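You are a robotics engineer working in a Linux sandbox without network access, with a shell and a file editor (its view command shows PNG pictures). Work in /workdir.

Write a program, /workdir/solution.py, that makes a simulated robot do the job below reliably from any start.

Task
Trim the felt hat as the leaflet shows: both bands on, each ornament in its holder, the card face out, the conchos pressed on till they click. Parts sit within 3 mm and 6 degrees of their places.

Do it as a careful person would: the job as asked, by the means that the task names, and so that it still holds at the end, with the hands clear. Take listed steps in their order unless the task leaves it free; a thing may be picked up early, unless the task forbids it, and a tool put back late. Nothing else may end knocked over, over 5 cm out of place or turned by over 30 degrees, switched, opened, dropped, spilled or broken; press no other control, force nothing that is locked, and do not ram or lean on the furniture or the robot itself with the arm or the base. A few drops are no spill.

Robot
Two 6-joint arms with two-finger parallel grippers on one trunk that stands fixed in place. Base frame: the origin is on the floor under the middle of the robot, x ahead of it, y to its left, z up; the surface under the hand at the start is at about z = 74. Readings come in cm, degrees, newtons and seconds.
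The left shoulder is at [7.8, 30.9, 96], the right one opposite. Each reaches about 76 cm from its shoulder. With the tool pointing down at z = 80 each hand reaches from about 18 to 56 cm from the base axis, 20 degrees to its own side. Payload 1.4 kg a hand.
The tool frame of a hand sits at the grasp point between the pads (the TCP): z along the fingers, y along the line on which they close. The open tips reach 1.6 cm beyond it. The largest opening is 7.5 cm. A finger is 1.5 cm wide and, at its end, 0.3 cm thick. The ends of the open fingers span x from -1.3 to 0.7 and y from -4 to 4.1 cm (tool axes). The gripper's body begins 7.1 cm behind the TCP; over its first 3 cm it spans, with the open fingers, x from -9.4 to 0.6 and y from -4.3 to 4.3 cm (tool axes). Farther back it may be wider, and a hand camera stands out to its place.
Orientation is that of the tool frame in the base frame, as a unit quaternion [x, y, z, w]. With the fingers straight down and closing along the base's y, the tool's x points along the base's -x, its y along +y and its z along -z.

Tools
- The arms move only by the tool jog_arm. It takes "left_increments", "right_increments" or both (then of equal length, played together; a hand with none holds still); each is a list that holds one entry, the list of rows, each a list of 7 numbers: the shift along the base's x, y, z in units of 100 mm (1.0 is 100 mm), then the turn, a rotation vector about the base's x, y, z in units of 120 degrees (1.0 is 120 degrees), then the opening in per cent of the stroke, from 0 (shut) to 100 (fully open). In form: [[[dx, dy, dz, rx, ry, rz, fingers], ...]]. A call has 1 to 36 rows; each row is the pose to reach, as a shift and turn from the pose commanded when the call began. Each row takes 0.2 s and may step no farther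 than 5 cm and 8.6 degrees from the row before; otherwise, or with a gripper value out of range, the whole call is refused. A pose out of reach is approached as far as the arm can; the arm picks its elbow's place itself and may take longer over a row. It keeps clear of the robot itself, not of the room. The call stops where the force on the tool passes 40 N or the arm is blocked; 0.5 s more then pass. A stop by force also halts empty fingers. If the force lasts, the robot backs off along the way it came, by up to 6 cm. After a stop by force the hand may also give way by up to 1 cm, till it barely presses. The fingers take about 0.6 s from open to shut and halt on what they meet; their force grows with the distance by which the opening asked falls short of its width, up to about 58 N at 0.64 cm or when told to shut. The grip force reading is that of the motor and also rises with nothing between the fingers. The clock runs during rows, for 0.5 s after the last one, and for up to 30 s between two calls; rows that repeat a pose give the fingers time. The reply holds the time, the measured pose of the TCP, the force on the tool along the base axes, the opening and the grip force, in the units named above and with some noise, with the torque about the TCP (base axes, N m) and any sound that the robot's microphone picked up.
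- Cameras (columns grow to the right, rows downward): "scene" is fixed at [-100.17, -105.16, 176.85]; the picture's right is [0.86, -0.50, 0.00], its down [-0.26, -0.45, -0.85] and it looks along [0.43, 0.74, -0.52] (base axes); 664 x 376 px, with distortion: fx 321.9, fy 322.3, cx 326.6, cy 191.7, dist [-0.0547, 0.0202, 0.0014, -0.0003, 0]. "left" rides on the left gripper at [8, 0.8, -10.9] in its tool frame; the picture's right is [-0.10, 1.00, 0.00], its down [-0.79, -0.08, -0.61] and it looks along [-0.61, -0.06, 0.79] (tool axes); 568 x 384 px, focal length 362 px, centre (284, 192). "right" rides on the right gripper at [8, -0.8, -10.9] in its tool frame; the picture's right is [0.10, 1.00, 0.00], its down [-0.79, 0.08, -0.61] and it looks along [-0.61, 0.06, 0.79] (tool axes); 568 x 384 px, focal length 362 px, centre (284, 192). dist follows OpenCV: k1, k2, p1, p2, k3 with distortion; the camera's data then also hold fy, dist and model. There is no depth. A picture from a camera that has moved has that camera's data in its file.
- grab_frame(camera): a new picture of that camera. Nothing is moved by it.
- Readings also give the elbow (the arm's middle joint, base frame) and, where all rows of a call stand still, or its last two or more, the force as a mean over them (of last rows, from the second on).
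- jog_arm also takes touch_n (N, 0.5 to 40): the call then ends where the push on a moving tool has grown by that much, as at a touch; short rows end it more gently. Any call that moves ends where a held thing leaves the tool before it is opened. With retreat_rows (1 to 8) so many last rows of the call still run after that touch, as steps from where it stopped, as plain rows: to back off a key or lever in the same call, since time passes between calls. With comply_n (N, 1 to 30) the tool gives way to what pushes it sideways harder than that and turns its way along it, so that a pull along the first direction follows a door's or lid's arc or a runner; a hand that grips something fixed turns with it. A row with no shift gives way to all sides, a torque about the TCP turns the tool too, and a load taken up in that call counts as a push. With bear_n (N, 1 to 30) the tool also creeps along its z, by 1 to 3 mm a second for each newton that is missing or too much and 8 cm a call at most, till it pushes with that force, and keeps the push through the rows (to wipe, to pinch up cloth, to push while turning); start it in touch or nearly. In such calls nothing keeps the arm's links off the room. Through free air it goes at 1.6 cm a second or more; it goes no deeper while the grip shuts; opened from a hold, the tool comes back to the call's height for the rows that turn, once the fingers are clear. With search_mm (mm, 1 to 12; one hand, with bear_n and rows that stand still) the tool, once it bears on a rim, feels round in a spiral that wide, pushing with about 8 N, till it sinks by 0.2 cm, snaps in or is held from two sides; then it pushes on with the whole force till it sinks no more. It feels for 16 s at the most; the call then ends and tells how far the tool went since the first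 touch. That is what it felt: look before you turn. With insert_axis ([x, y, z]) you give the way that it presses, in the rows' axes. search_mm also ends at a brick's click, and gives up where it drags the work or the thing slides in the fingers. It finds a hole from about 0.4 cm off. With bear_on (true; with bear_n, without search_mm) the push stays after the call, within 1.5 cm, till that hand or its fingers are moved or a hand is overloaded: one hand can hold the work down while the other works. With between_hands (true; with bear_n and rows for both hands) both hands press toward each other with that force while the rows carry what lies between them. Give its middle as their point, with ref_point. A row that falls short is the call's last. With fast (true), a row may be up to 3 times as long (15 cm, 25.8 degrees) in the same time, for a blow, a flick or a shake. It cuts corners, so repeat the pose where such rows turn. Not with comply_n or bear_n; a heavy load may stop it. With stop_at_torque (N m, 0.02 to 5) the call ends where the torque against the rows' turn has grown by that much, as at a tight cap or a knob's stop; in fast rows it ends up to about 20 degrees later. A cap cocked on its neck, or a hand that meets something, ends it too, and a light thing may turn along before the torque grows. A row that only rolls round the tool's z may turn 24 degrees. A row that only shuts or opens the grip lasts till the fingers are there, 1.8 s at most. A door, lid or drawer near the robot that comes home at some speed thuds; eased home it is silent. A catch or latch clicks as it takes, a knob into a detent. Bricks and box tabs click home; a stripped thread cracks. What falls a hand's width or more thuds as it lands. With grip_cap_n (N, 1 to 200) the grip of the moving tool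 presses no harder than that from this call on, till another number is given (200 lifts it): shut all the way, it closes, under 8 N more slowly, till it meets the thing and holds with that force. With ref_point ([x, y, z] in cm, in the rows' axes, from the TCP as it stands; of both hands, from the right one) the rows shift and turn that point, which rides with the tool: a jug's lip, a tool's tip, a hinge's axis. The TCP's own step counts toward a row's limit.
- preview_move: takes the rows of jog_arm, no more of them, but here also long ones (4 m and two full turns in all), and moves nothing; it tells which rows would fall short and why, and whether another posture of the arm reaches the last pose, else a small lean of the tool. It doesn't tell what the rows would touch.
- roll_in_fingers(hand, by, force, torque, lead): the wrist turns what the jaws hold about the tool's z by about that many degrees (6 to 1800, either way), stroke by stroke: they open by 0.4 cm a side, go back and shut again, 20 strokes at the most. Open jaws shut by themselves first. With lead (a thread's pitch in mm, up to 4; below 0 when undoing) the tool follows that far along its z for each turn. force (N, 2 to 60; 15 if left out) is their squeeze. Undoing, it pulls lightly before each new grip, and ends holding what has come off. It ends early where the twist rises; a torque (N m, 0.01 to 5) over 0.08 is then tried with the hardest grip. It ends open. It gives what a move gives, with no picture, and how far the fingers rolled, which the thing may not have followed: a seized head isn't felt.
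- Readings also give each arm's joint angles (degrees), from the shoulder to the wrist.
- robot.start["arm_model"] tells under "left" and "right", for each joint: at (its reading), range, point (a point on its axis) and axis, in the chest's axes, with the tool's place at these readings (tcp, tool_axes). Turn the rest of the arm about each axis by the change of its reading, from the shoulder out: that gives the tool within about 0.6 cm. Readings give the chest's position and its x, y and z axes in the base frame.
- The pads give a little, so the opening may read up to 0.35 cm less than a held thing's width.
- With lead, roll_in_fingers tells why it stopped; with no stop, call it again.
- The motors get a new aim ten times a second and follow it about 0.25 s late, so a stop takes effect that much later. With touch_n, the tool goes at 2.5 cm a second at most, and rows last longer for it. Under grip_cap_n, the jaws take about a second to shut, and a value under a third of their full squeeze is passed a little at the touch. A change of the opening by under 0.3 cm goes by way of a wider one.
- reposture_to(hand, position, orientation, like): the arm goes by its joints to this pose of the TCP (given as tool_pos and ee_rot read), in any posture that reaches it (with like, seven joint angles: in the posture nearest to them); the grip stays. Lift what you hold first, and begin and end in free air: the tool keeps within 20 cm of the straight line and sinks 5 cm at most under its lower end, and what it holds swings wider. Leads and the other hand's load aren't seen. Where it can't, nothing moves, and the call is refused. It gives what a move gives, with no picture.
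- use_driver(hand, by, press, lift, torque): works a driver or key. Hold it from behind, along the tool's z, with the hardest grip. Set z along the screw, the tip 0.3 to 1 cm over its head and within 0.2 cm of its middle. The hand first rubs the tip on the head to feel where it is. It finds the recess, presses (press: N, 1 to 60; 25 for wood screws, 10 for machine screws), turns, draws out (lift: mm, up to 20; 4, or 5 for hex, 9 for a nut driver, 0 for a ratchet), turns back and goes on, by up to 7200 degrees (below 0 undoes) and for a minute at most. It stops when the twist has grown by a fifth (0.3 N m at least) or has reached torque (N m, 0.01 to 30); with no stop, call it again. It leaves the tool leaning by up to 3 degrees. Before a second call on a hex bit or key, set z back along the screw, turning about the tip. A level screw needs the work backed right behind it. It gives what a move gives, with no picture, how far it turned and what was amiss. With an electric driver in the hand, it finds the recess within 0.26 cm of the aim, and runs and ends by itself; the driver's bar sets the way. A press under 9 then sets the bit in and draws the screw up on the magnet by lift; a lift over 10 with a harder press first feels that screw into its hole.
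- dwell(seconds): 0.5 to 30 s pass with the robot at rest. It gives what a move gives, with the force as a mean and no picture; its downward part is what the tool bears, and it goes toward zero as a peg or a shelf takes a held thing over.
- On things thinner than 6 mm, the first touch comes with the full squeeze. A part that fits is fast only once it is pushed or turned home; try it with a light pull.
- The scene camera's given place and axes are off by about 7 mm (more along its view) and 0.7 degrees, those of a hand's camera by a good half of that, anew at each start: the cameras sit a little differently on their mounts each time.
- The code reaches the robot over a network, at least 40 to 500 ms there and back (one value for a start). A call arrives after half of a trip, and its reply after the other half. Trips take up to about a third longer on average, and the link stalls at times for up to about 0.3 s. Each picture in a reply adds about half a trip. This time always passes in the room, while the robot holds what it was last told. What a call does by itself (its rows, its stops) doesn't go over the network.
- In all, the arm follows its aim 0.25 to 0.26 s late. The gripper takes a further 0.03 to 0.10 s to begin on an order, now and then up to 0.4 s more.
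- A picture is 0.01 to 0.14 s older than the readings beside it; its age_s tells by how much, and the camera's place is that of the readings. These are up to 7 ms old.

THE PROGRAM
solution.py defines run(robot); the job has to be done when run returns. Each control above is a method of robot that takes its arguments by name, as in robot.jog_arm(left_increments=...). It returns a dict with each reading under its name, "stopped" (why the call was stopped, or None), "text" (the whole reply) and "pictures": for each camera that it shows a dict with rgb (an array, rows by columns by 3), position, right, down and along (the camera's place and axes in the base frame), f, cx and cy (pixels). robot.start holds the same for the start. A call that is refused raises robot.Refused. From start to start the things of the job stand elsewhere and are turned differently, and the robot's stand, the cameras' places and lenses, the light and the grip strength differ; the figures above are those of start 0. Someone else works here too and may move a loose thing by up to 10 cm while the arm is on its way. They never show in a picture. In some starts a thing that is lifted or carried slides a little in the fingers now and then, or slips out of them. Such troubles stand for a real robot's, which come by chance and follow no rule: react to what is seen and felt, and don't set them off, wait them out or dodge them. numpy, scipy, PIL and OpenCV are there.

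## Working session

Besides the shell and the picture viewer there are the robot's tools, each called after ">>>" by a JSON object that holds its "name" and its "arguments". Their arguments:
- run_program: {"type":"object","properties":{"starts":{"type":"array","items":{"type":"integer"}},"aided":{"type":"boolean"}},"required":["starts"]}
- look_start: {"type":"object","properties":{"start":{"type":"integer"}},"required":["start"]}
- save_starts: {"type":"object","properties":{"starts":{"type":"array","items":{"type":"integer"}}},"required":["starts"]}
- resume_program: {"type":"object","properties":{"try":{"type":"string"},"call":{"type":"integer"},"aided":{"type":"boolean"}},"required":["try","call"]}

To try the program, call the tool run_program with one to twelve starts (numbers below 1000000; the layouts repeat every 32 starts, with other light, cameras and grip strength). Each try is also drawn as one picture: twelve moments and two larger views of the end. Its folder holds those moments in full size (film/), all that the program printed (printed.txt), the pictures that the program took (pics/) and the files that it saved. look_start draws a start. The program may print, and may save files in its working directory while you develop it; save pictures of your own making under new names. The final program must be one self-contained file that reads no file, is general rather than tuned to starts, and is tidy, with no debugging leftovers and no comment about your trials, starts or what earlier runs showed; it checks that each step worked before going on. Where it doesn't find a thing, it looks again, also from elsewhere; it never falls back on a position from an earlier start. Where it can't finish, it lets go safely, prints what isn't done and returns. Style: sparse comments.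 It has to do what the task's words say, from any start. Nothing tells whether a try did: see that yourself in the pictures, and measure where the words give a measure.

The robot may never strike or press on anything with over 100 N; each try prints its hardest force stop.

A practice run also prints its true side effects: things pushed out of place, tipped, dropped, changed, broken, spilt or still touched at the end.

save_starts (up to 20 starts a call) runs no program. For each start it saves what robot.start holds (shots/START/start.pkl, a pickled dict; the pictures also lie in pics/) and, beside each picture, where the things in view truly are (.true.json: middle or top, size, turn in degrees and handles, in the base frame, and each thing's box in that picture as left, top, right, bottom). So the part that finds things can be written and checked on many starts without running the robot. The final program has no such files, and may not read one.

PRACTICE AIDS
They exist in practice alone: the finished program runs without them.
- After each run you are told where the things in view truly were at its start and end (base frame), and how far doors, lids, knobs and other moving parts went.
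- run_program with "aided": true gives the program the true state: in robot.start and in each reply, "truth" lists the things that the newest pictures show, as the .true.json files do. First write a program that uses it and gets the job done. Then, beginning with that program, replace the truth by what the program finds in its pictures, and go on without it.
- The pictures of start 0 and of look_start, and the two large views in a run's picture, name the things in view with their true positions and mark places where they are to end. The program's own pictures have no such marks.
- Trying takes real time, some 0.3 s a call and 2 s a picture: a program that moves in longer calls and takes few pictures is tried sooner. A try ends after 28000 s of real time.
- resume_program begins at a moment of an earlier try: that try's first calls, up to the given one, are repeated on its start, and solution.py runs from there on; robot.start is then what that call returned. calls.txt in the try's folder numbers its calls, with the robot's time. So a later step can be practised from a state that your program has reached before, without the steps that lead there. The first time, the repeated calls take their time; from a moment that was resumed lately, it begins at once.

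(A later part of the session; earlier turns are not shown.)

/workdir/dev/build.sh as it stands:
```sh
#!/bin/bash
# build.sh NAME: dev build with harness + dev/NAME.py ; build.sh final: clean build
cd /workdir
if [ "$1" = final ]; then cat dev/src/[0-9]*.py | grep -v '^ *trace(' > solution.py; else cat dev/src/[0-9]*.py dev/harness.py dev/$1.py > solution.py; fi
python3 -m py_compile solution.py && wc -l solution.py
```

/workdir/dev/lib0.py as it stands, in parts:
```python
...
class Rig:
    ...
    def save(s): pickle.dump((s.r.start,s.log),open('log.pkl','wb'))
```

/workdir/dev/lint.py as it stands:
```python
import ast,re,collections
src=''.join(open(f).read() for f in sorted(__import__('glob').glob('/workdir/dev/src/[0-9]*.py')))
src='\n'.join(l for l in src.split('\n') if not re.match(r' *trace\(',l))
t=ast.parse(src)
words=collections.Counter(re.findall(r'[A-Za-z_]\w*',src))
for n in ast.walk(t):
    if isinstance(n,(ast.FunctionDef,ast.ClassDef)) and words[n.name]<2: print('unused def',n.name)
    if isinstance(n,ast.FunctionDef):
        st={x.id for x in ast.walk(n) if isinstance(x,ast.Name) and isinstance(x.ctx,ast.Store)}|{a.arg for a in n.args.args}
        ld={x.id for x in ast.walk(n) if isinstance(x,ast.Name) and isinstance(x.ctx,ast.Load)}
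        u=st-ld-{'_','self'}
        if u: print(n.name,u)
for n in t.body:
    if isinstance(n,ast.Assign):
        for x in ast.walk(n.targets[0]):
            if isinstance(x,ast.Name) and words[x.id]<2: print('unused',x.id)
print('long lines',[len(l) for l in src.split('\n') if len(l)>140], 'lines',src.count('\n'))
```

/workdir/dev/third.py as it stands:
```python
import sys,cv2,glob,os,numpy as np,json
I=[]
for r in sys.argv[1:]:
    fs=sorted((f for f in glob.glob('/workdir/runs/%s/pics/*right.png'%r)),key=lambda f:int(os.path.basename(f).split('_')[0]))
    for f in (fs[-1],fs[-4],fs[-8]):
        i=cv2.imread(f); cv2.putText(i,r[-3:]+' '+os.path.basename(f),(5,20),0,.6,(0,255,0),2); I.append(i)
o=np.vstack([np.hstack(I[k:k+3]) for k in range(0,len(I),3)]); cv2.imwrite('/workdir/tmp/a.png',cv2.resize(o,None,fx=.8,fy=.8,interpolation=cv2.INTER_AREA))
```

```bash
cd /workdir && cut -c1-220 runs/056_start543/trace.txt | tail -50
```

```text
[15 249s] FAILED leather band x | ((34.80 -8.90 81.10) -95.00 22 (75.60 86.60))
[18 258s] check pick bo 0/10 hat 52/76 leather 0/158
[20 262s] check pick bo 58/70 hat 27/36 leather 0/56
[20 262s] band leather band [0. 0. 0. 0. 0. 0.] | ((34.80 -8.90 81.10) -95.00 22 (75.60 86.60))
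[20 262s] stroke leather band left (0.45) | ((34.80 -8.90 81.10) -95.00 22 (75.60 86.60))
[23 270s] look None feather 12/15 hat 53/57
[27 274s] down leather band [-0.09  0.18  0.42] (-0.10 1.90 0.80) | ((34.80 -8.90 81.10) -95.00 22 (75.60 86.60))
[28 276s] down leather band [-0.05  0.09  0.08] (0.10 0.20 2.60) | ((34.80 -8.90 81.10) -95.00 22 (75.60 86.60))
[29 277s] down leather band [-0.2   0.15  0.19] (0.70 -1.40 2.70) | ((34.90 -8.80 81.10) -96.00 21 (76.10 86.00))
[30 278s] down leather band [-0.14 -0.41 -0.37] (-2.40 1.80 1.80) | ((34.90 -8.80 81.10) -97.00 20 (76.50 85.60))
[31 279s] down leather band [-0.05  0.02  0.15] (-0.70 0.30 1.90) | ((35.50 -8.70 75.90) -90.00 0 (74.50 77.30))
[32 281s] down leather band [-0.21  0.03  0.08] (-0.10 0.20 2.50) | ((35.50 -8.70 75.90) -90.00 0 (74.50 77.30))
[33 283s] down leather band [-0.13  0.28  0.38] (-1.30 1.30 1.90) | ((35.50 -8.70 75.90) -90.00 0 (74.50 77.30))
[38 296s] check pick bo 0/8 hat 57/73 leather 158/183
[40 299s] check pick bo 61/63 hat 33/38 leather 53/65
[40 299s] band leather band [ 0.11 -0.05 -0.11  0.62 -0.23 -0.92] | ((35.50 -8.70 75.90) -90.00 0 (74.50 77.30))
[42 301s] check pick bo 52/53 hat 38/43 leather 89/109
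[45 313s] studs 0.13 0 pick bo 24/24 hat 71/88 leather 63/81
[45 313s] beneath leather band -0.28 -89.35 ((36.10 -8.70 79.60) -90.00 0 (74.00 85.20)) | ((35.50 -8.70 75.90) -90.00 0 (74.50 77.30))
[45 313s] DONE leather band | ((35.50 -8.70 75.90) -90.00 0 (74.50 77.30))
```

```bash
cd /workdir && export OMP_NUM_THREADS=1 && dev/build.sh final && timeout 60 python3 dev/lint.py; cp -r dev/src dev/src_057; cp solution.py dev/solution_057.py; timeout 60 python3 dev/third.py 053_start524 053_start537 053_start540
```

```text
2333 solution.py
unused def run
unused def __contains__
unused def __getitem__
long lines [] lines 2333
```

View /workdir/tmp/a.png

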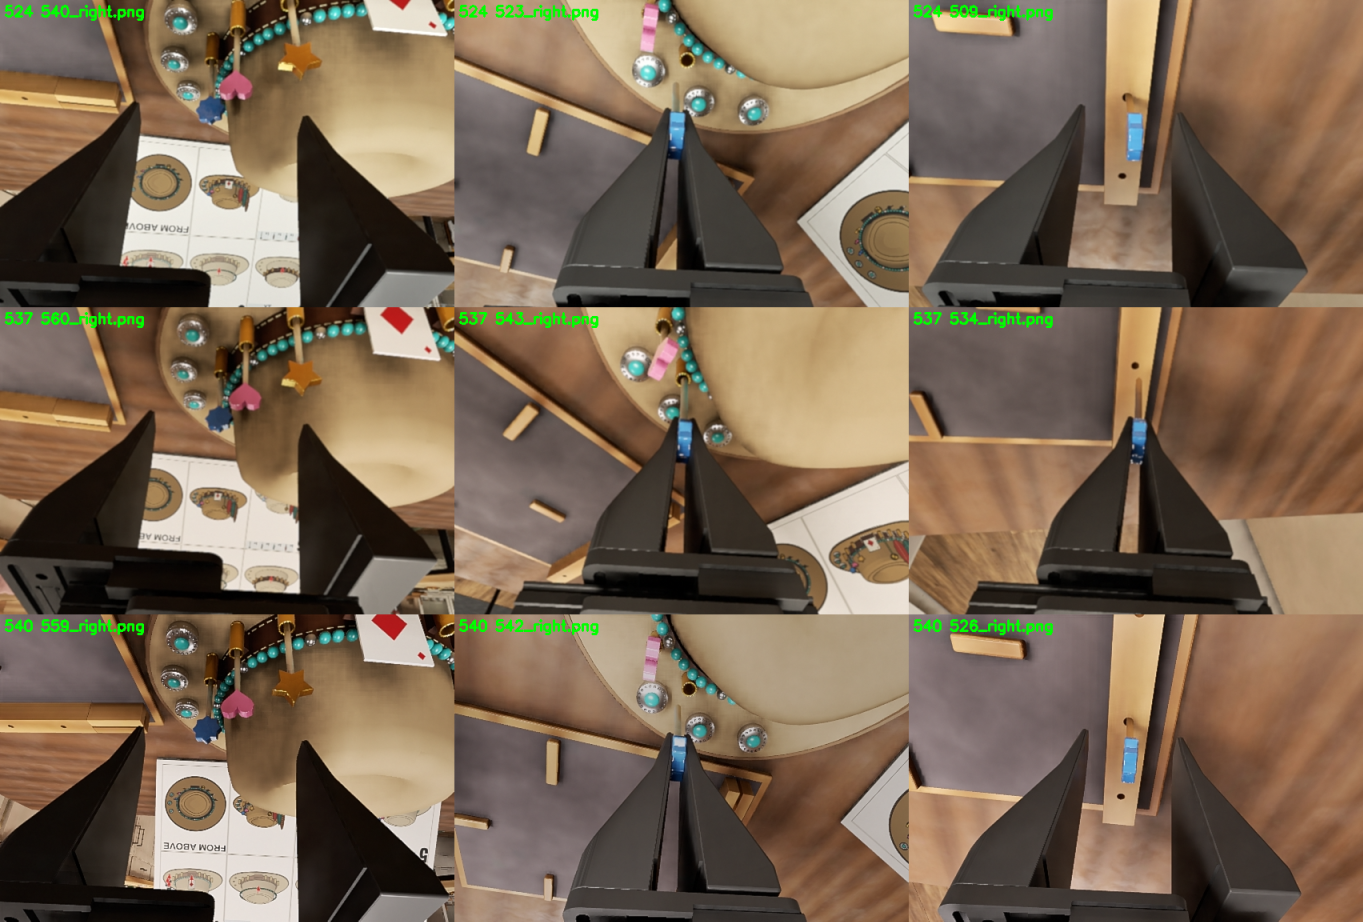

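>>> {"name": "run_program", "arguments": {"starts": [575,577,578,580,583,586,589,592,596,599,602,605]}}

```text
start 575: the program ran to its end; ended at 1449 s after 907 calls; force stops 0; side effects: none; picture: runs/057_start575/film.png
truly, at the start (base frame, cm): western felt hat middle [35.6, -8.9, 79.6], turned -89.0 degrees; leather hat band middle [27.3, 26.0, 76.2], turned -97.0 degrees; turquoise bead hat band middle [28.4, -40.1, 76.0], turned -89.0 degrees; barred pheasant feather middle [42.9, 27.3, 82.6], turned -97.0 degrees; teal feather middle [41.8, 15.8, 82.0], turned -97.0 degrees; red feather middle [43.6, 33.1, 81.4], turned -97.0 degrees; dried button flower middle [42.2, 21.6, 80.3], turned -97.0 degrees; star hat pick middle [45.0, -48.3, 78.7], turned -89.0 degrees; heart hat pick middle [44.8, -36.8, 78.5], turned -89.0 degrees; daisy hat pick middle [44.8, -42.6, 78.6], turned -89.0 degrees; small playing card middle [44.4, -31.1, 77.8], turned -89.0 degrees; silver concho middle [41.3, 37.7, 75.1], turned -171.0 degrees; silver concho middle [39.5, 11.5, 75.0], turned 8.0 degrees; silver concho middle [37.9, 16.8, 75.3], turned 85.0 degrees; feather board middle [31.0, 26.0, 75.9], turned -97.0 degrees; hat pick board middle [32.9, -40.0, 75.5], turned -89.0 degrees
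truly, at the end (base frame, cm): western felt hat middle [36.5, -8.7, 79.6], turned -89.0 degrees; leather hat band middle [36.1, -8.8, 75.9], turned -90.0 degrees; turquoise bead hat band middle [36.4, -8.8, 77.7], turned -89.0 degrees; barred pheasant feather middle [34.2, 1.7, 82.6], turned -107.0 degrees; teal feather middle [30.9, 0.6, 81.9], turned -103.0 degrees; red feather middle [28.4, -2.2, 81.4], turned -98.0 degrees; dried button flower middle [27.8, -5.5, 80.3], turned -97.0 degrees; star hat pick middle [28.8, -14.7, 78.7], turned -83.0 degrees; heart hat pick middle [31.2, -17.7, 78.5], turned -77.0 degrees; daisy hat pick middle [34.3, -19.3, 78.6], turned -72.0 degrees; small playing card middle [26.9, -9.4, 77.8], turned -90.0 degrees; silver concho middle [41.1, -21.6, 75.1], turned -6.0 degrees; silver concho middle [36.6, -22.5, 75.1], turned -102.0 degrees; silver concho middle [32.2, -21.6, 75.1], turned -4.0 degrees; hat pick board middle [32.9, -40.0, 75.5], turned -89.0 degrees; feather board middle [31.0, 25.9, 75.9], turned -97.0 degrees

start 577: the program ran to its end; ended at 1503 s after 867 calls; force stops 0; side effects: none; picture: runs/057_start577/film.png
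truly, at the start (base frame, cm): western felt hat middle [48.3, -8.0, 79.6], turned -88.0 degrees; leather hat band middle [39.1, 24.5, 76.2], turned -95.0 degrees; turquoise bead hat band middle [35.9, -41.9, 76.0], turned -85.0 degrees; barred pheasant feather middle [54.7, 26.1, 82.6], turned -95.0 degrees; teal feather middle [53.8, 14.6, 82.0], turned -95.0 degrees; red feather middle [55.2, 31.9, 81.4], turned -95.0 degrees; star hat pick middle [53.0, -48.9, 78.7], turned -85.0 degrees; heart hat pick middle [52.0, -37.3, 78.5], turned -85.0 degrees; daisy hat pick middle [52.5, -43.1, 78.6], turned -85.0 degrees; small playing card middle [51.2, -31.7, 77.8], turned -85.0 degrees; hat pick board middle [40.3, -41.5, 75.5], turned -85.0 degrees; feather board middle [42.8, 24.5, 75.9], turned -95.0 degrees
truly, at the end (base frame, cm): western felt hat middle [48.4, -7.9, 79.6], turned -88.0 degrees; leather hat band middle [47.8, -8.0, 75.9], turned -89.0 degrees; turquoise bead hat band middle [48.5, -7.8, 77.7], turned -88.0 degrees; barred pheasant feather middle [45.4, 2.3, 82.6], turned -107.0 degrees; teal feather middle [42.6, 0.4, 81.9], turned -102.0 degrees; red feather middle [40.6, -2.1, 81.4], turned -98.0 degrees; dried button flower middle [39.2, -4.9, 80.3], turned -92.0 degrees; star hat pick middle [40.8, -14.1, 78.7], turned -81.0 degrees; heart hat pick middle [43.2, -16.9, 78.5], turned -76.0 degrees; daisy hat pick middle [46.4, -18.4, 78.6], turned -70.0 degrees; small playing card middle [38.8, -8.8, 77.8], turned -88.0 degrees; silver concho middle [44.3, -20.9, 75.1], turned -118.0 degrees; silver concho middle [48.8, -21.7, 75.1], turned 71.0 degrees; hat pick board middle [40.3, -41.5, 75.5], turned -85.0 degrees; feather board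 middle [42.8, 24.5, 75.9], turned -95.0 degrees

start 578: the program ran to its end; ended at 1247 s after 868 calls; force stops 0; side effects: none; picture: runs/057_start578/film.png
truly, at the start (base frame, cm): western felt hat middle [42.5, -9.0, 79.6], turned -90.0 degrees; leather hat band middle [33.8, 21.5, 76.2], turned -92.0 degrees; turquoise bead hat band middle [31.8, -40.7, 76.0], turned -94.0 degrees; barred pheasant feather middle [49.3, 24.2, 82.6], turned -92.0 degrees; teal feather middle [49.2, 12.6, 82.0], turned -92.0 degrees; red feather middle [49.5, 30.0, 81.4], turned -92.0 degrees; dried button flower middle [49.1, 18.4, 80.3], turned -92.0 degrees; heart hat pick middle [48.5, -38.7, 78.5], turned -94.0 degrees; small playing card middle [48.5, -33.0, 77.8], turned -94.0 degrees; silver concho middle [41.4, 43.2, 74.5], turned 119.0 degrees; silver concho middle [50.6, 43.9, 74.5], turned -151.0 degrees; hat pick board middle [36.3, -41.0, 75.5], turned -94.0 degrees; feather board middle [37.5, 21.8, 75.9], turned -92.0 degrees
truly, at the end (base frame, cm): western felt hat middle [42.4, -9.3, 79.6], turned -91.0 degrees; leather hat band middle [41.9, -9.2, 75.9], turned -90.0 degrees; turquoise bead hat band middle [42.5, -9.2, 77.7], turned -91.0 degrees; barred pheasant feather middle [39.7, 0.8, 82.6], turned -108.0 degrees; teal feather middle [36.9, -0.8, 81.9], turned -103.0 degrees; red feather middle [34.6, -2.3, 81.4], turned -97.0 degrees; dried button flower middle [33.6, -6.0, 80.3], turned -95.0 degrees; star hat pick middle [34.7, -15.4, 78.7], turned -82.0 degrees; heart hat pick middle [37.0, -18.0, 78.5], turned -74.0 degrees; daisy hat pick middle [40.3, -19.7, 78.6], turned -72.0 degrees; small playing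 card middle [33.1, -9.7, 77.8], turned -90.0 degrees; silver concho middle [37.8, -22.1, 75.1], turned 79.0 degrees; silver concho middle [46.7, -22.2, 75.1], turned 1.0 degrees; silver concho middle [42.2, -23.1, 75.1], turned 99.0 degrees; hat pick board middle [36.3, -41.0, 75.5], turned -94.0 degrees; feather board middle [38.2, 21.6, 75.9], turned -93.0 degrees

start 580: the program ran to its end; ended at 1363 s after 900 calls; force stops 0; side effects: none; picture: runs/057_start580/film.png
truly, at the start (base frame, cm): western felt hat middle [38.7, -4.6, 79.6], turned -87.0 degrees; leather hat band middle [28.8, 27.6, 76.2], turned -90.0 degrees; turquoise bead hat band middle [28.3, -36.2, 76.0], turned -91.0 degrees; barred pheasant feather middle [44.1, 30.8, 82.6], turned -90.0 degrees; teal feather middle [44.4, 19.2, 82.0], turned -90.0 degrees; dried button flower middle [44.2, 25.0, 80.3], turned -90.0 degrees; star hat pick middle [44.6, -45.0, 78.7], turned -91.0 degrees; heart hat pick middle [44.9, -33.5, 78.5], turned -91.0 degrees; daisy hat pick middle [44.7, -39.2, 78.6], turned -91.0 degrees; silver concho middle [38.8, 49.4, 74.5], turned 62.0 degrees; hat pick board middle [32.8, -36.3, 75.5], turned -91.0 degrees; feather board middle [32.5, 28.0, 75.9], turned -90.0 degrees
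truly, at the end (base frame, cm): western felt hat middle [39.4, -5.0, 79.6], turned -85.0 degrees; leather hat band middle [38.9, -5.2, 75.9], turned -86.0 degrees; turquoise bead hat band middle [39.4, -5.1, 77.7], turned 94.0 degrees; barred pheasant feather middle [36.3, 5.0, 82.6], turned -104.0 degrees; teal feather middle [33.1, 3.7, 81.9], turned -99.0 degrees; red feather middle [31.6, 0.5, 81.4], turned -95.0 degrees; dried button flower middle [30.3, -2.5, 80.3], turned -90.0 degrees; star hat pick middle [31.9, -11.6, 78.7], turned -79.0 degrees; heart hat pick middle [34.4, -14.4, 78.5], turned -73.0 degrees; daisy hat pick middle [38.0, -15.7, 78.6], turned -68.0 degrees; small playing card middle [30.0, -6.5, 77.8], turned -85.0 degrees; silver concho middle [44.9, -17.4, 75.1], turned 66.0 degrees; silver concho middle [36.1, -18.2, 75.1], turned -106.0 degrees; silver concho middle [40.6, -18.7, 75.1], turned 18.0 degrees; hat pick board middle [32.8, -36.3, 75.5], turned -91.0 degrees; feather board middle [32.5, 28.0, 75.9], turned -90.0 degrees

start 583: the program ran to its end; ended at 1169 s after 743 calls; force stops 0; side effects: none; picture: runs/057_start583/film.png
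truly, at the start (base frame, cm): western felt hat middle [38.0, -7.4, 79.6], turned -90.0 degrees; leather hat band middle [28.8, 22.6, 76.2], turned -90.0 degrees; turquoise bead hat band middle [28.7, -40.0, 76.0], turned -94.0 degrees; barred pheasant feather middle [44.1, 25.8, 82.6], turned -90.0 degrees; teal feather middle [44.4, 14.2, 82.0], turned -90.0 degrees; red feather middle [44.2, 31.6, 81.4], turned -90.0 degrees; dried button flower middle [44.2, 20.0, 80.3], turned -90.0 degrees; star hat pick middle [44.4, -49.6, 78.7], turned -94.0 degrees; heart hat pick middle [45.3, -38.1, 78.5], turned -94.0 degrees; daisy hat pick middle [44.8, -43.8, 78.6], turned -94.0 degrees; small playing card middle [45.4, -32.4, 77.8], turned -94.0 degrees; silver concho middle [48.2, 34.2, 75.0], turned 83.0 degrees; feather board middle [32.5, 23.0, 75.9], turned -90.0 degrees; hat pick board middle [33.2, -40.3, 75.5], turned -94.0 degrees; hat trimming leaflet middle [66.6, -11.2, 87.3], turned -86.0 degrees
truly, at the end (base frame, cm): western felt hat middle [29.5, -10.2, 79.6], turned -91.0 degrees; leather hat band middle [28.9, -10.3, 75.9], turned -96.0 degrees; turquoise bead hat band middle [29.5, -10.2, 77.7], turned -96.0 degrees; barred pheasant feather middle [27.8, -0.1, 82.6], turned -113.0 degrees; teal feather middle [25.0, -1.0, 82.0], turned -109.0 degrees; red feather middle [22.5, -3.3, 81.4], turned -105.0 degrees; dried button flower middle [20.5, -5.9, 80.3], turned -101.0 degrees; star hat pick middle [21.0, -15.4, 78.7], turned -89.0 degrees; heart hat pick middle [23.1, -18.4, 78.5], turned -84.0 degrees; daisy hat pick middle [26.3, -20.5, 78.6], turned -78.0 degrees; small playing card middle [45.4, -32.4, 77.8], turned -94.0 degrees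; silver concho middle [29.1, -24.0, 75.1], turned 34.0 degrees; silver concho middle [33.6, -23.2, 75.1], turned -90.0 degrees; silver concho middle [24.7, -23.0, 75.1], turned -74.0 degrees; hat pick board middle [33.2, -40.3, 75.5], turned -94.0 degrees; feather board middle [32.5, 23.0, 75.9], turned -90.0 degrees
Not done: card. the right hand cannot bring the card to its holder

start 586: the program ran to its end; ended at 1166 s after 644 calls; force stops 0; side effects: none; picture: runs/057_start586/film.png
truly, at the start (base frame, cm): western felt hat middle [37.5, -9.0, 79.6], turned -90.0 degrees; leather hat band middle [26.7, 21.7, 76.2], turned -92.0 degrees; turquoise bead hat band middle [28.5, -42.1, 76.0], turned -81.0 degrees; barred pheasant feather middle [42.1, 24.4, 82.6], turned -92.0 degrees; teal feather middle [42.0, 12.8, 82.0], turned -92.0 degrees; red feather middle [42.3, 30.2, 81.4], turned -92.0 degrees; dried button flower middle [42.0, 18.6, 80.3], turned -92.0 degrees; star hat pick middle [46.1, -47.9, 78.7], turned -81.0 degrees; heart hat pick middle [44.2, -36.5, 78.5], turned -81.0 degrees; daisy hat pick middle [45.2, -42.2, 78.6], turned -81.0 degrees; small playing card middle [43.1, -31.0, 77.8], turned -81.0 degrees; silver concho middle [30.4, 42.7, 74.5], turned 129.0 degrees; silver concho middle [50.9, 22.1, 74.5], turned 83.0 degrees; hat pick board middle [32.9, -41.4, 75.5], turned -81.0 degrees; feather board middle [30.4, 22.0, 75.9], turned -92.0 degrees
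truly, at the end (base frame, cm): western felt hat middle [37.4, -8.3, 79.6], turned -90.0 degrees; leather hat band middle [36.9, -8.5, 75.9], turned -91.0 degrees; turquoise bead hat band middle [37.4, -8.4, 77.7], turned -92.0 degrees; barred pheasant feather middle [35.1, 2.1, 82.6], turned -108.0 degrees; teal feather middle [31.9, 0.9, 81.9], turned -104.0 degrees; red feather middle [30.0, -2.0, 81.4], turned -99.0 degrees; dried button flower middle [28.5, -4.9, 80.3], turned -95.0 degrees; star hat pick middle [29.6, -14.3, 78.7], turned -83.0 degrees; heart hat pick middle [31.9, -17.1, 78.5], turned -78.0 degrees; daisy hat pick middle [35.1, -18.9, 78.6], turned -73.0 degrees; small playing card middle [27.8, -8.8, 77.8], turned -91.0 degrees; silver concho middle [41.9, -21.2, 75.1], turned 91.0 degrees; silver concho middle [33.0, -21.3, 75.1], turned 129.0 degrees; silver concho middle [37.5, -22.1, 75.1], turned -55.0 degrees; hat pick board middle [32.9, -41.4, 75.5], turned -81.0 degrees; feather board middle [30.4, 22.0, 75.9], turned -92.0 degrees

start 589: the program ran to its end; ended at 1169 s after 653 calls; force stops 0; side effects: none; picture: runs/057_start589/film.png
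truly, at the start (base frame, cm): western felt hat middle [47.5, -4.0, 79.6], turned -90.0 degrees; leather hat band middle [36.5, 30.3, 76.2], turned -90.0 degrees; turquoise bead hat band middle [37.2, -35.0, 76.0], turned -88.0 degrees; barred pheasant feather middle [51.8, 33.4, 82.6], turned -90.0 degrees; teal feather middle [52.1, 21.8, 82.0], turned -90.0 degrees; red feather middle [51.9, 39.2, 81.4], turned -90.0 degrees; star hat pick middle [54.0, -43.0, 78.7], turned -88.0 degrees; heart hat pick middle [53.6, -31.4, 78.5], turned -88.0 degrees; daisy hat pick middle [53.7, -37.2, 78.6], turned -88.0 degrees; silver concho middle [59.1, 34.1, 74.5], turned 139.0 degrees; silver concho middle [29.1, -13.8, 74.5], turned 18.0 degrees; silver concho middle [37.0, 25.4, 75.3], turned -90.0 degrees; feather board middle [40.2, 30.7, 75.9], turned -90.0 degrees; hat pick board middle [41.7, -34.9, 75.5], turned -88.0 degrees
truly, at the end (base frame, cm): western felt hat middle [47.8, -4.3, 79.6], turned -90.0 degrees; leather hat band middle [47.2, -4.3, 75.9], turned -88.0 degrees; turquoise bead hat band middle [47.7, -4.3, 77.7], turned 93.0 degrees; barred pheasant feather middle [44.8, 6.1, 82.6], turned -106.0 degrees; teal feather middle [42.1, 4.1, 81.9], turned -101.0 degrees; red feather middle [39.9, 1.8, 81.4], turned -96.0 degrees; dried button flower middle [38.7, -1.1, 80.3], turned -92.0 degrees; star hat pick middle [40.2, -10.5, 78.7], turned -80.0 degrees; heart hat pick middle [42.7, -13.2, 78.5], turned -76.0 degrees; daisy hat pick middle [45.9, -14.8, 78.6], turned -69.0 degrees; small playing card middle [38.3, -5.1, 77.8], turned -88.0 degrees; silver concho middle [47.9, -18.1, 75.1], turned -1.0 degrees; silver concho middle [43.4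, -17.2, 75.1], turned -150.0 degrees; hat pick board middle [41.7, -34.9, 75.5], turned -88.0 degrees; feather board middle [40.2, 30.7, 75.9], turned -90.0 degrees

start 592: the program ran to its end; ended at 997 s after 650 calls; force stops 0; side effects: none; picture: runs/057_start592/film.png
truly, at the start (base frame, cm): western felt hat middle [37.4, -4.5, 79.6], turned -90.0 degrees; leather hat band middle [27.6, 27.0, 76.2], turned -89.0 degrees; turquoise bead hat band middle [27.4, -36.0, 76.0], turned -93.0 degrees; barred pheasant feather middle [42.9, 30.5, 82.6], turned -89.0 degrees; teal feather middle [43.4, 18.9, 82.0], turned -89.0 degrees; red feather middle [42.8, 36.3, 81.4], turned -89.0 degrees; dried button flower middle [43.1, 24.7, 80.3], turned -89.0 degrees; star hat pick middle [43.4, -45.2, 78.7], turned -92.0 degrees; heart hat pick middle [44.0, -33.7, 78.5], turned -93.0 degrees; daisy hat pick middle [43.7, -39.5, 78.6], turned -92.0 degrees; silver concho middle [51.7, 33.6, 74.5], turned 13.0 degrees; silver concho middle [46.5, 40.2, 75.1], turned -12.0 degrees; silver concho middle [34.3, 45.3, 74.5], turned -104.0 degrees; hat pick board middle [31.9, -36.2, 75.5], turned -93.0 degrees; feather board middle [31.3, 27.5, 75.9], turned -89.0 degrees
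truly, at the end (base frame, cm): western felt hat middle [37.8, -4.8, 79.6], turned -90.0 degrees; leather hat band middle [37.2, -5.0, 75.9], turned -91.0 degrees; turquoise bead hat band middle [37.7, -4.9, 77.7], turned 91.0 degrees; barred pheasant feather middle [35.6, 5.6, 82.6], turned -108.0 degrees; teal feather middle [32.2, 4.4, 81.9], turned -104.0 degrees; red feather middle [30.5, 1.5, 81.4], turned -99.0 degrees; dried button flower middle [28.7, -1.5, 80.3], turned -95.0 degrees; star hat pick middle [29.7, -10.6, 78.7], turned -84.0 degrees; heart hat pick middle [32.1, -13.6, 78.5], turned -79.0 degrees; daisy hat pick middle [35.3, -15.3, 78.6], turned -73.0 degrees; small playing card middle [28.2, -5.4, 77.8], turned -90.0 degrees; silver concho middle [42.1, -17.7, 75.1], turned -37.0 degrees; silver concho middle [37.7, -18.6, 75.1], turned -70.0 degrees; silver concho middle [33.3, -17.6, 75.1], turned 135.0 degrees; hat pick board middle [31.9, -36.2, 75.5], turned -93.0 degrees; feather board middle [31.4, 27.5, 75.9], turned -89.0 degrees

start 596: the program ran to its end; ended at 1936 s after 967 calls; force stops 0; side effects: none; picture: runs/057_start596/film.png
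truly, at the start (base frame, cm): western felt hat middle [43.2, -21.2, 79.6], turned -4.0 degrees; leather hat band middle [38.8, 12.6, 76.2], turned -90.0 degrees; turquoise bead hat band middle [38.0, -51.0, 76.0], turned -90.0 degrees; barred pheasant feather middle [54.1, 15.8, 82.6], turned -90.0 degrees; teal feather middle [54.4, 4.2, 82.0], turned -90.0 degrees; red feather middle [54.2, 21.6, 81.4], turned -90.0 degrees; dried button flower middle [54.2, 10.0, 80.3], turned -90.0 degrees; star hat pick middle [54.4, -59.5, 78.7], turned -90.0 degrees; heart hat pick middle [54.5, -48.0, 78.5], turned -90.0 degrees; daisy hat pick middle [54.5, -53.7, 78.6], turned -90.0 degrees; small playing card middle [54.2, -42.3, 77.8], turned -90.0 degrees; silver concho middle [35.7, 26.8, 74.5], turned -116.0 degrees; silver concho middle [62.4, -1.4, 74.5], turned -73.0 degrees; silver concho middle [50.4, -2.5, 74.5], turned -4.0 degrees; hat pick board middle [42.5, -51.0, 75.5], turned -90.0 degrees; feather board middle [42.5, 13.0, 75.9], turned -90.0 degrees
truly, at the end (base frame, cm): western felt hat middle [41.7, -18.4, 79.6], turned -87.0 degrees; leather hat band middle [41.1, -18.4, 75.9], turned -86.0 degrees; turquoise bead hat band middle [41.6, -18.3, 77.7], turned -87.0 degrees; barred pheasant feather middle [38.0, -7.6, 82.6], turned -104.0 degrees; teal feather middle [35.0, -9.5, 81.9], turned -99.0 degrees; red feather middle [33.0, -12.3, 81.4], turned -95.0 degrees; dried button flower middle [32.1, -15.1, 80.3], turned -90.0 degrees; star hat pick middle [34.0, -25.1, 78.7], turned -77.0 degrees; heart hat pick middle [37.0, -27.6, 78.5], turned -72.0 degrees; daisy hat pick middle [39.9, -29.2, 78.6], turned -68.0 degrees; small playing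 card middle [32.1, -19.5, 77.8], turned -86.0 degrees; silver concho middle [38.0, -31.5, 75.1], turned -112.0 degrees; silver concho middle [46.9, -31.0, 75.1], turned 49.0 degrees; silver concho middle [42.5, -32.2, 75.1], turned 30.0 degrees; hat pick board middle [42.4, -51.0, 75.5], turned -90.0 degrees

start 599: the program ran to its end; ended at 354 s after 153 calls; force stops 0; side effects: none; picture: runs/057_start599/film.png
truly, at the start (base frame, cm): western felt hat middle [41.9, -13.1, 79.6], turned -88.0 degrees; leather hat band middle [31.4, 17.9, 76.2], turned 93.0 degrees; turquoise bead hat band middle [31.3, -47.0, 76.0], turned -82.0 degrees; barred pheasant feather middle [49.1, 20.8, 82.6], turned -90.0 degrees; teal feather middle [49.4, 9.2, 82.0], turned -90.0 degrees; red feather middle [49.2, 26.6, 81.4], turned -90.0 degrees; dried button flower middle [49.2, 15.0, 80.3], turned -90.0 degrees; star hat pick middle [48.7, -53.2, 78.7], turned -82.0 degrees; heart hat pick middle [47.2, -41.8, 78.5], turned -82.0 degrees; daisy hat pick middle [47.9, -47.5, 78.6], turned -82.0 degrees; small playing card middle [46.2, -36.2, 77.8], turned -82.0 degrees; silver concho middle [45.0, 35.8, 74.5], turned 52.0 degrees; silver concho middle [50.2, 35.1, 74.5], turned 111.0 degrees; feather board middle [37.5, 18.0, 75.9], turned -90.0 degrees; hat pick board middle [35.8, -46.4, 75.5], turned -82.0 degrees
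truly, at the end (base frame, cm): western felt hat middle [41.7, -13.2, 79.6], turned -88.0 degrees; leather hat band middle [41.2, -13.3, 76.3], turned -95.0 degrees; turquoise bead hat band middle [31.3, -47.0, 76.0], turned -82.0 degrees; barred pheasant feather middle [49.1, 20.8, 82.6], turned -90.0 degrees; teal feather middle [49.4, 9.2, 82.0], turned -90.0 degrees; red feather middle [49.2, 26.6, 81.4], turned -90.0 degrees; dried button flower middle [49.2, 15.0, 80.3], turned -90.0 degrees; star hat pick middle [48.7, -53.2, 78.7], turned -82.0 degrees; heart hat pick middle [47.2, -41.8, 78.5], turned -82.0 degrees; daisy hat pick middle [47.9, -47.5, 78.6], turned -82.0 degrees; small playing card middle [46.2, -36.2, 77.8], turned -82.0 degrees; silver concho middle [50.2, 35.1, 74.5], turned 111.0 degrees; hat pick board middle [35.8, -46.4, 75.5], turned -82.0 degrees; feather board middle [37.5, 18.0, 75.9], turned -90.0 degrees
Not done: leather band. no hand can bring the leather band to the hat
Not done: bead band. 
Not done: card. 
Not done: concho 1. 
Not done: concho 2. 
Not done: concho 3. 
Not done: star. 
Not done: heart. 
Not done: daisy. 
Not done: flower. 
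Not done: red. 
Not done: teal. 
Not done: pheasant.

start 602: the program ran to its end; ended at 1222 s after 734 calls; force stops 0; side effects: none; picture: runs/057_start602/film.png
truly, at the start (base frame, cm): western felt hat middle [47.5, -14.0, 79.6], turned -90.0 degrees; leather hat band middle [37.1, 16.7, 76.2], turned -90.0 degrees; turquoise bead hat band middle [37.0, -46.4, 76.0], turned -85.0 degrees; barred pheasant feather middle [52.5, 19.8, 82.6], turned -90.0 degrees; teal feather middle [52.7, 8.2, 82.0], turned -90.0 degrees; dried button flower middle [52.5, 14.0, 80.3], turned -90.0 degrees; star hat pick middle [54.2, -53.4, 78.7], turned -85.0 degrees; heart hat pick middle [53.2, -41.9, 78.5], turned -85.0 degrees; daisy hat pick middle [53.7, -47.6, 78.6], turned -85.0 degrees; small playing card middle [52.4, -36.2, 77.8], turned -85.0 degrees; silver concho middle [45.8, 34.7, 74.5], turned -10.0 degrees; silver concho middle [50.9, 34.7, 74.5], turned -110.0 degrees; silver concho middle [56.2, 5.8, 75.1], turned 78.0 degrees; hat pick board middle [41.5, -46.0, 75.5], turned -85.0 degrees; feather board middle [40.8, 17.1, 75.9], turned -90.0 degrees
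truly, at the end (base frame, cm): western felt hat middle [47.5, -13.8, 79.6], turned -90.0 degrees; leather hat band middle [46.8, -13.8, 75.9], turned -89.0 degrees; turquoise bead hat band middle [47.3, -13.7, 77.7], turned -89.0 degrees; barred pheasant feather middle [44.4, -3.7, 82.6], turned -108.0 degrees; teal feather middle [41.4, -4.5, 81.9], turned -102.0 degrees; red feather middle [39.2, -7.2, 81.4], turned -98.0 degrees; dried button flower middle [38.2, -10.7, 80.3], turned -94.0 degrees; star hat pick middle [39.8, -20.1, 78.7], turned -81.0 degrees; heart hat pick middle [42.2, -22.7, 78.5], turned -77.0 degrees; daisy hat pick middle [45.3, -24.2, 78.6], turned -71.0 degrees; small playing card middle [37.9, -14.5, 77.8], turned -89.0 degrees; silver concho middle [43.0, -26.7, 75.1], turned -123.0 degrees; silver concho middle [47.5, -27.6, 75.1], turned -130.0 degrees; silver concho middle [51.9, -26.7, 75.1], turned -125.0 degrees; hat pick board middle [41.5, -45.9, 75.5], turned -85.0 degrees; feather board middle [40.6, 17.0, 75.9], turned -91.0 degrees

start 605: the program ran to its end; ended at 1144 s after 782 calls; force stops 0; side effects: none; picture: runs/057_start605/film.png
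truly, at the start (base frame, cm): western felt hat middle [38.9, 1.1, 79.6], turned -91.0 degrees; leather hat band middle [27.8, 32.5, 76.2], turned -94.0 degrees; turquoise bead hat band middle [25.4, -30.1, 76.0], turned -88.0 degrees; barred pheasant feather middle [43.3, 34.7, 82.6], turned -93.0 degrees; teal feather middle [42.9, 23.1, 82.0], turned -94.0 degrees; red feather middle [43.7, 40.5, 81.4], turned -93.0 degrees; dried button flower middle [43.0, 28.9, 80.3], turned -93.0 degrees; star hat pick middle [42.1, -38.1, 78.7], turned -88.0 degrees; heart hat pick middle [41.7, -26.5, 78.5], turned -88.0 degrees; daisy hat pick middle [41.9, -32.3, 78.6], turned -88.0 degrees; small playing card middle [41.3, -20.9, 77.8], turned -88.0 degrees; silver concho middle [28.3, 32.5, 75.3], turned -94.0 degrees; hat pick board middle [29.9, -30.0, 75.5], turned -88.0 degrees; feather board middle [31.5, 32.6, 75.9], turned -94.0 degrees
truly, at the end (base frame, cm): western felt hat middle [39.3, 1.3, 79.6], turned -91.0 degrees; leather hat band middle [38.8, 1.2, 75.9], turned -90.0 degrees; turquoise bead hat band middle [39.2, 1.3, 77.7], turned 90.0 degrees; barred pheasant feather middle [36.8, 11.8, 82.6], turned -108.0 degrees; teal feather middle [33.9, 9.8, 81.9], turned -104.0 degrees; red feather middle [31.9, 7.5, 81.4], turned -99.0 degrees; dried button flower middle [30.5, 4.6, 80.3], turned -95.0 degrees; star hat pick middle [31.3, -4.5, 78.7], turned -83.0 degrees; heart hat pick middle [33.8, -7.5, 78.5], turned -77.0 degrees; daisy hat pick middle [36.9, -9.2, 78.6], turned -73.0 degrees; small playing card middle [29.8, 0.8, 77.8], turned -90.0 degrees; silver concho middle [39.2, -12.5, 75.1], turned -5.0 degrees; silver concho middle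 [34.7, -11.5, 75.1], turned -134.0 degrees; silver concho middle [43.6, -11.6, 75.1], turned -97.0 degrees; feather board middle [31.5, 32.6, 75.9], turned -93.0 degrees; hat pick board middle [29.8, -30.0, 75.5], turned -88.0 degrees
```

```bash
cd /workdir && sed -n '/def plan_twist/,/def push_hat/p;/def turn_hat/,/- the bands/p' dev/src/50_job.py; grep -n "cannot bring" -B28 dev/src/55_ornament.py | cut -d- -f2- | head -60; python3 - <<'E'
from PIL import Image, ImageDraw
import glob
a=sorted(glob.glob('runs/057_start583/pics/*.png'))[14:62:3]
b=sorted(glob.glob('runs/057_start599/pics/*.png'))[22:38:2]
W=Image.new('RGB',(300*6,203*4))
for i,k in enumerate(a+b):
    im=Image.open(k).convert('RGB').resize((300,203)); ImageDraw.Draw(im).text((3,3),k[14:],fill=(0,255,0)); W.paste(im,(300*(i%6),203*(i//6)))
W.save('tmp/a.png')
E
```

```text
    def plan_twist(self, move):
        """A part of the hat's move that both hands can follow with the crown between them, and where each touches it.

        The fingers slip least where the oval widens ahead of them.
        """
        plans = []
        for part, across in itertools.product({min(1, most / abs(move[5])) for most in (65, 48, 32)}, range(50, 171, 20)):
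            stages, best = [moved(self.scene['hat'], k * part * move) for k in (0, 0.5, 1)], []
            for arm, angle in zip(self.arms.values(), (across, across - 180)):
                touches = itertools.product([angle - heading(stages[1])], (90, -90), (8, 15, 22), (0, 15, -15, 30))
                options = [(abs(touch[2] - 15) / 20 + abs(touch[3]) / 30,
                            [T @ crown_touch(off, *touch) for T in stages for off in (-1.5, 2)], 0, touch) for touch in touches]
                best.append(self.rank(arm, options, ['hat']))
            if all(best):
                costs, touches = zip(*best)
                slip = np.sign(move[5]) * np.sin(np.radians(2 * touches[0][0]))
                plans.append((sum(costs) + slip - part * abs(move[5]) / 15, part * move, touches))
        if not plans:
            raise Failed('the hat cannot be turned')
        return min(plans, key=lambda plan: plan[0])[1:]

    def twist_hat(self, move):
        scene, (move, touches) = self.scene, self.plan_twist(move)
        trace('twist', move, touches)
        self.use('left')
        for arm, touch in zip(self.arms.values(), touches):
            arm.travel(arm.eased(shift(z=6) @ scene['hat'] @ crown_touch(2, *touch)), 0)
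            self.recheck(arm)
        turning = [(k, -0.2, 8) for k in np.linspace(0, 1, int(abs(move[5]) / 7) + 2)]
        for k, off, force in [(0, 2, 0), (0, 0.8, 0), (0, 0, 0.5), (0, -0.2, 4), *turning, (1, 0, 4), (1, 0.3, 0.5), (1, 2, 0)]:
            hat = moved(scene['hat'], k * move)
            for arm, touch in zip(self.arms.values(), touches):
                goal = hat @ crown_touch(off, *touch)
                arm.bear(goal, force * unit((hat - goal)[:3, 3] * (1, 1, 0)))
                trace('squeeze', arm.hand, k, off, gap(goal, arm.tool)[:3], arm.reply[arm.hand + '_wrist_force'], tru('hat'))
        for arm in self.arms.values():
            arm.withdraw(6 * UP)
        self.find_moved_hat(moved(scene['hat'], move))

    def push_hat(self, move):
    def turn_hat(self):
        """Turn the hat on the spot till its holder side is toward the robot."""
        self.find_studs()
        goal = flat(*self.scene['hat'][:3, 3], FRONT)
        for _ in range(6):
            move = gap(goal, self.scene['hat']) * (1, 1, 0, 0, 0, 1)
            if abs(move[5]) < 9:
                return
            self.twist_hat(move)
        raise Failed('the hat does not turn')

    def place_hat(self, reach):
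        """Shift the hat if it is close to the robot or hems in a concho there, or if its holders are beyond the left hand's reach."""
        scene, shifts = self.scene, np.array([(x, y, 0) for x in range(-10, 11) for y in range(9)])
        conchos = [scene[name][:2, 3] for name in CONCHOS if name in scene]
        nearest = max([36] + [x + 26.5 for x, y in conchos if x < 19.3 and abs(y - scene['hat'][1, 3]) < 12])
        for _ in range(3):
            free = scene.distance(carry(scene['hat'], BRIM) + shifts[:, None], self.hat_parts()).min(1) > 0.3
            stretch = np.linalg.norm((self.seat('red')[:3, 3] + shifts - BASE['left'])[:, :2], axis=1)
            cramp = np.maximum(nearest - scene['hat'][0, 3] - shifts[:, 0], 0)
            cost = np.maximum(stretch, reach) + 2 * cramp + 0.4 * np.linalg.norm(shifts, axis=1)
            move = shifts[np.argmin(cost + 99 * (~free & shifts.any(1)))]
            if np.linalg.norm(move) < (2 if nearest > 36 else 2.5) or not self.push_hat(move):
                return

    # ------------------------------------------------------------ the bands
            scene.put(name, pose, spread, bearer, 2 * UP)
            yaws = heading(scene[bearer]) + 90 + side + np.array([0, 20, -20, 40, -40])
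            seen = arm.view(carry(scene[name], 0.6 * KINDS[name].length * UP), yaws, tilt, 23, [name])
            trace('sight', name, seen, self.misfit(name))
            if not seen:
                continue
            if seen[name][0] and (len(spins) == 1 or not (pictures or self.misses)):
                return True
            if not seen[name][0] and not seen[bearer][0] and seen[bearer][1] > 15 and bearer not in self.vouched:
                raise Moved(bearer)
            pictures.append(arm.picture)
            if len(pictures) > 1 or tilt < 54:
                found, trial = max(map(fit, spins), key=lambda result: result[0])
                if found:
                    scene.adopt(trial)
                    return True
        return False

    def lift_ornament(self, arm, name):
        scene, (board, x) = self.scene, RACKS[name]
        stuck = scene.bearer[name] == 'leather band' and name == 'card'
        if not (stuck and self.sight_ornament(arm, name, 'leather band', SEATS[name][1] @ shift(z=0.7), (0.7, 0.1, 0.5, 3, 20, 3))):
            taken = scene.bearer[name] != board
            if not self.sight_ornament(arm, name, board, shift(x, 11.78, 0.8), (0.1, 0.1, 0.02, 2.5, 2.5, 4)) and taken:
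                scene.forget(name)
                raise Hopeless(f'the {name} has fallen')
        plan = self.plan_ornament(arm, name)
        if not plan:
84:            raise Hopeless(f'the {arm.hand} hand cannot bring the {name} to its holder')
```

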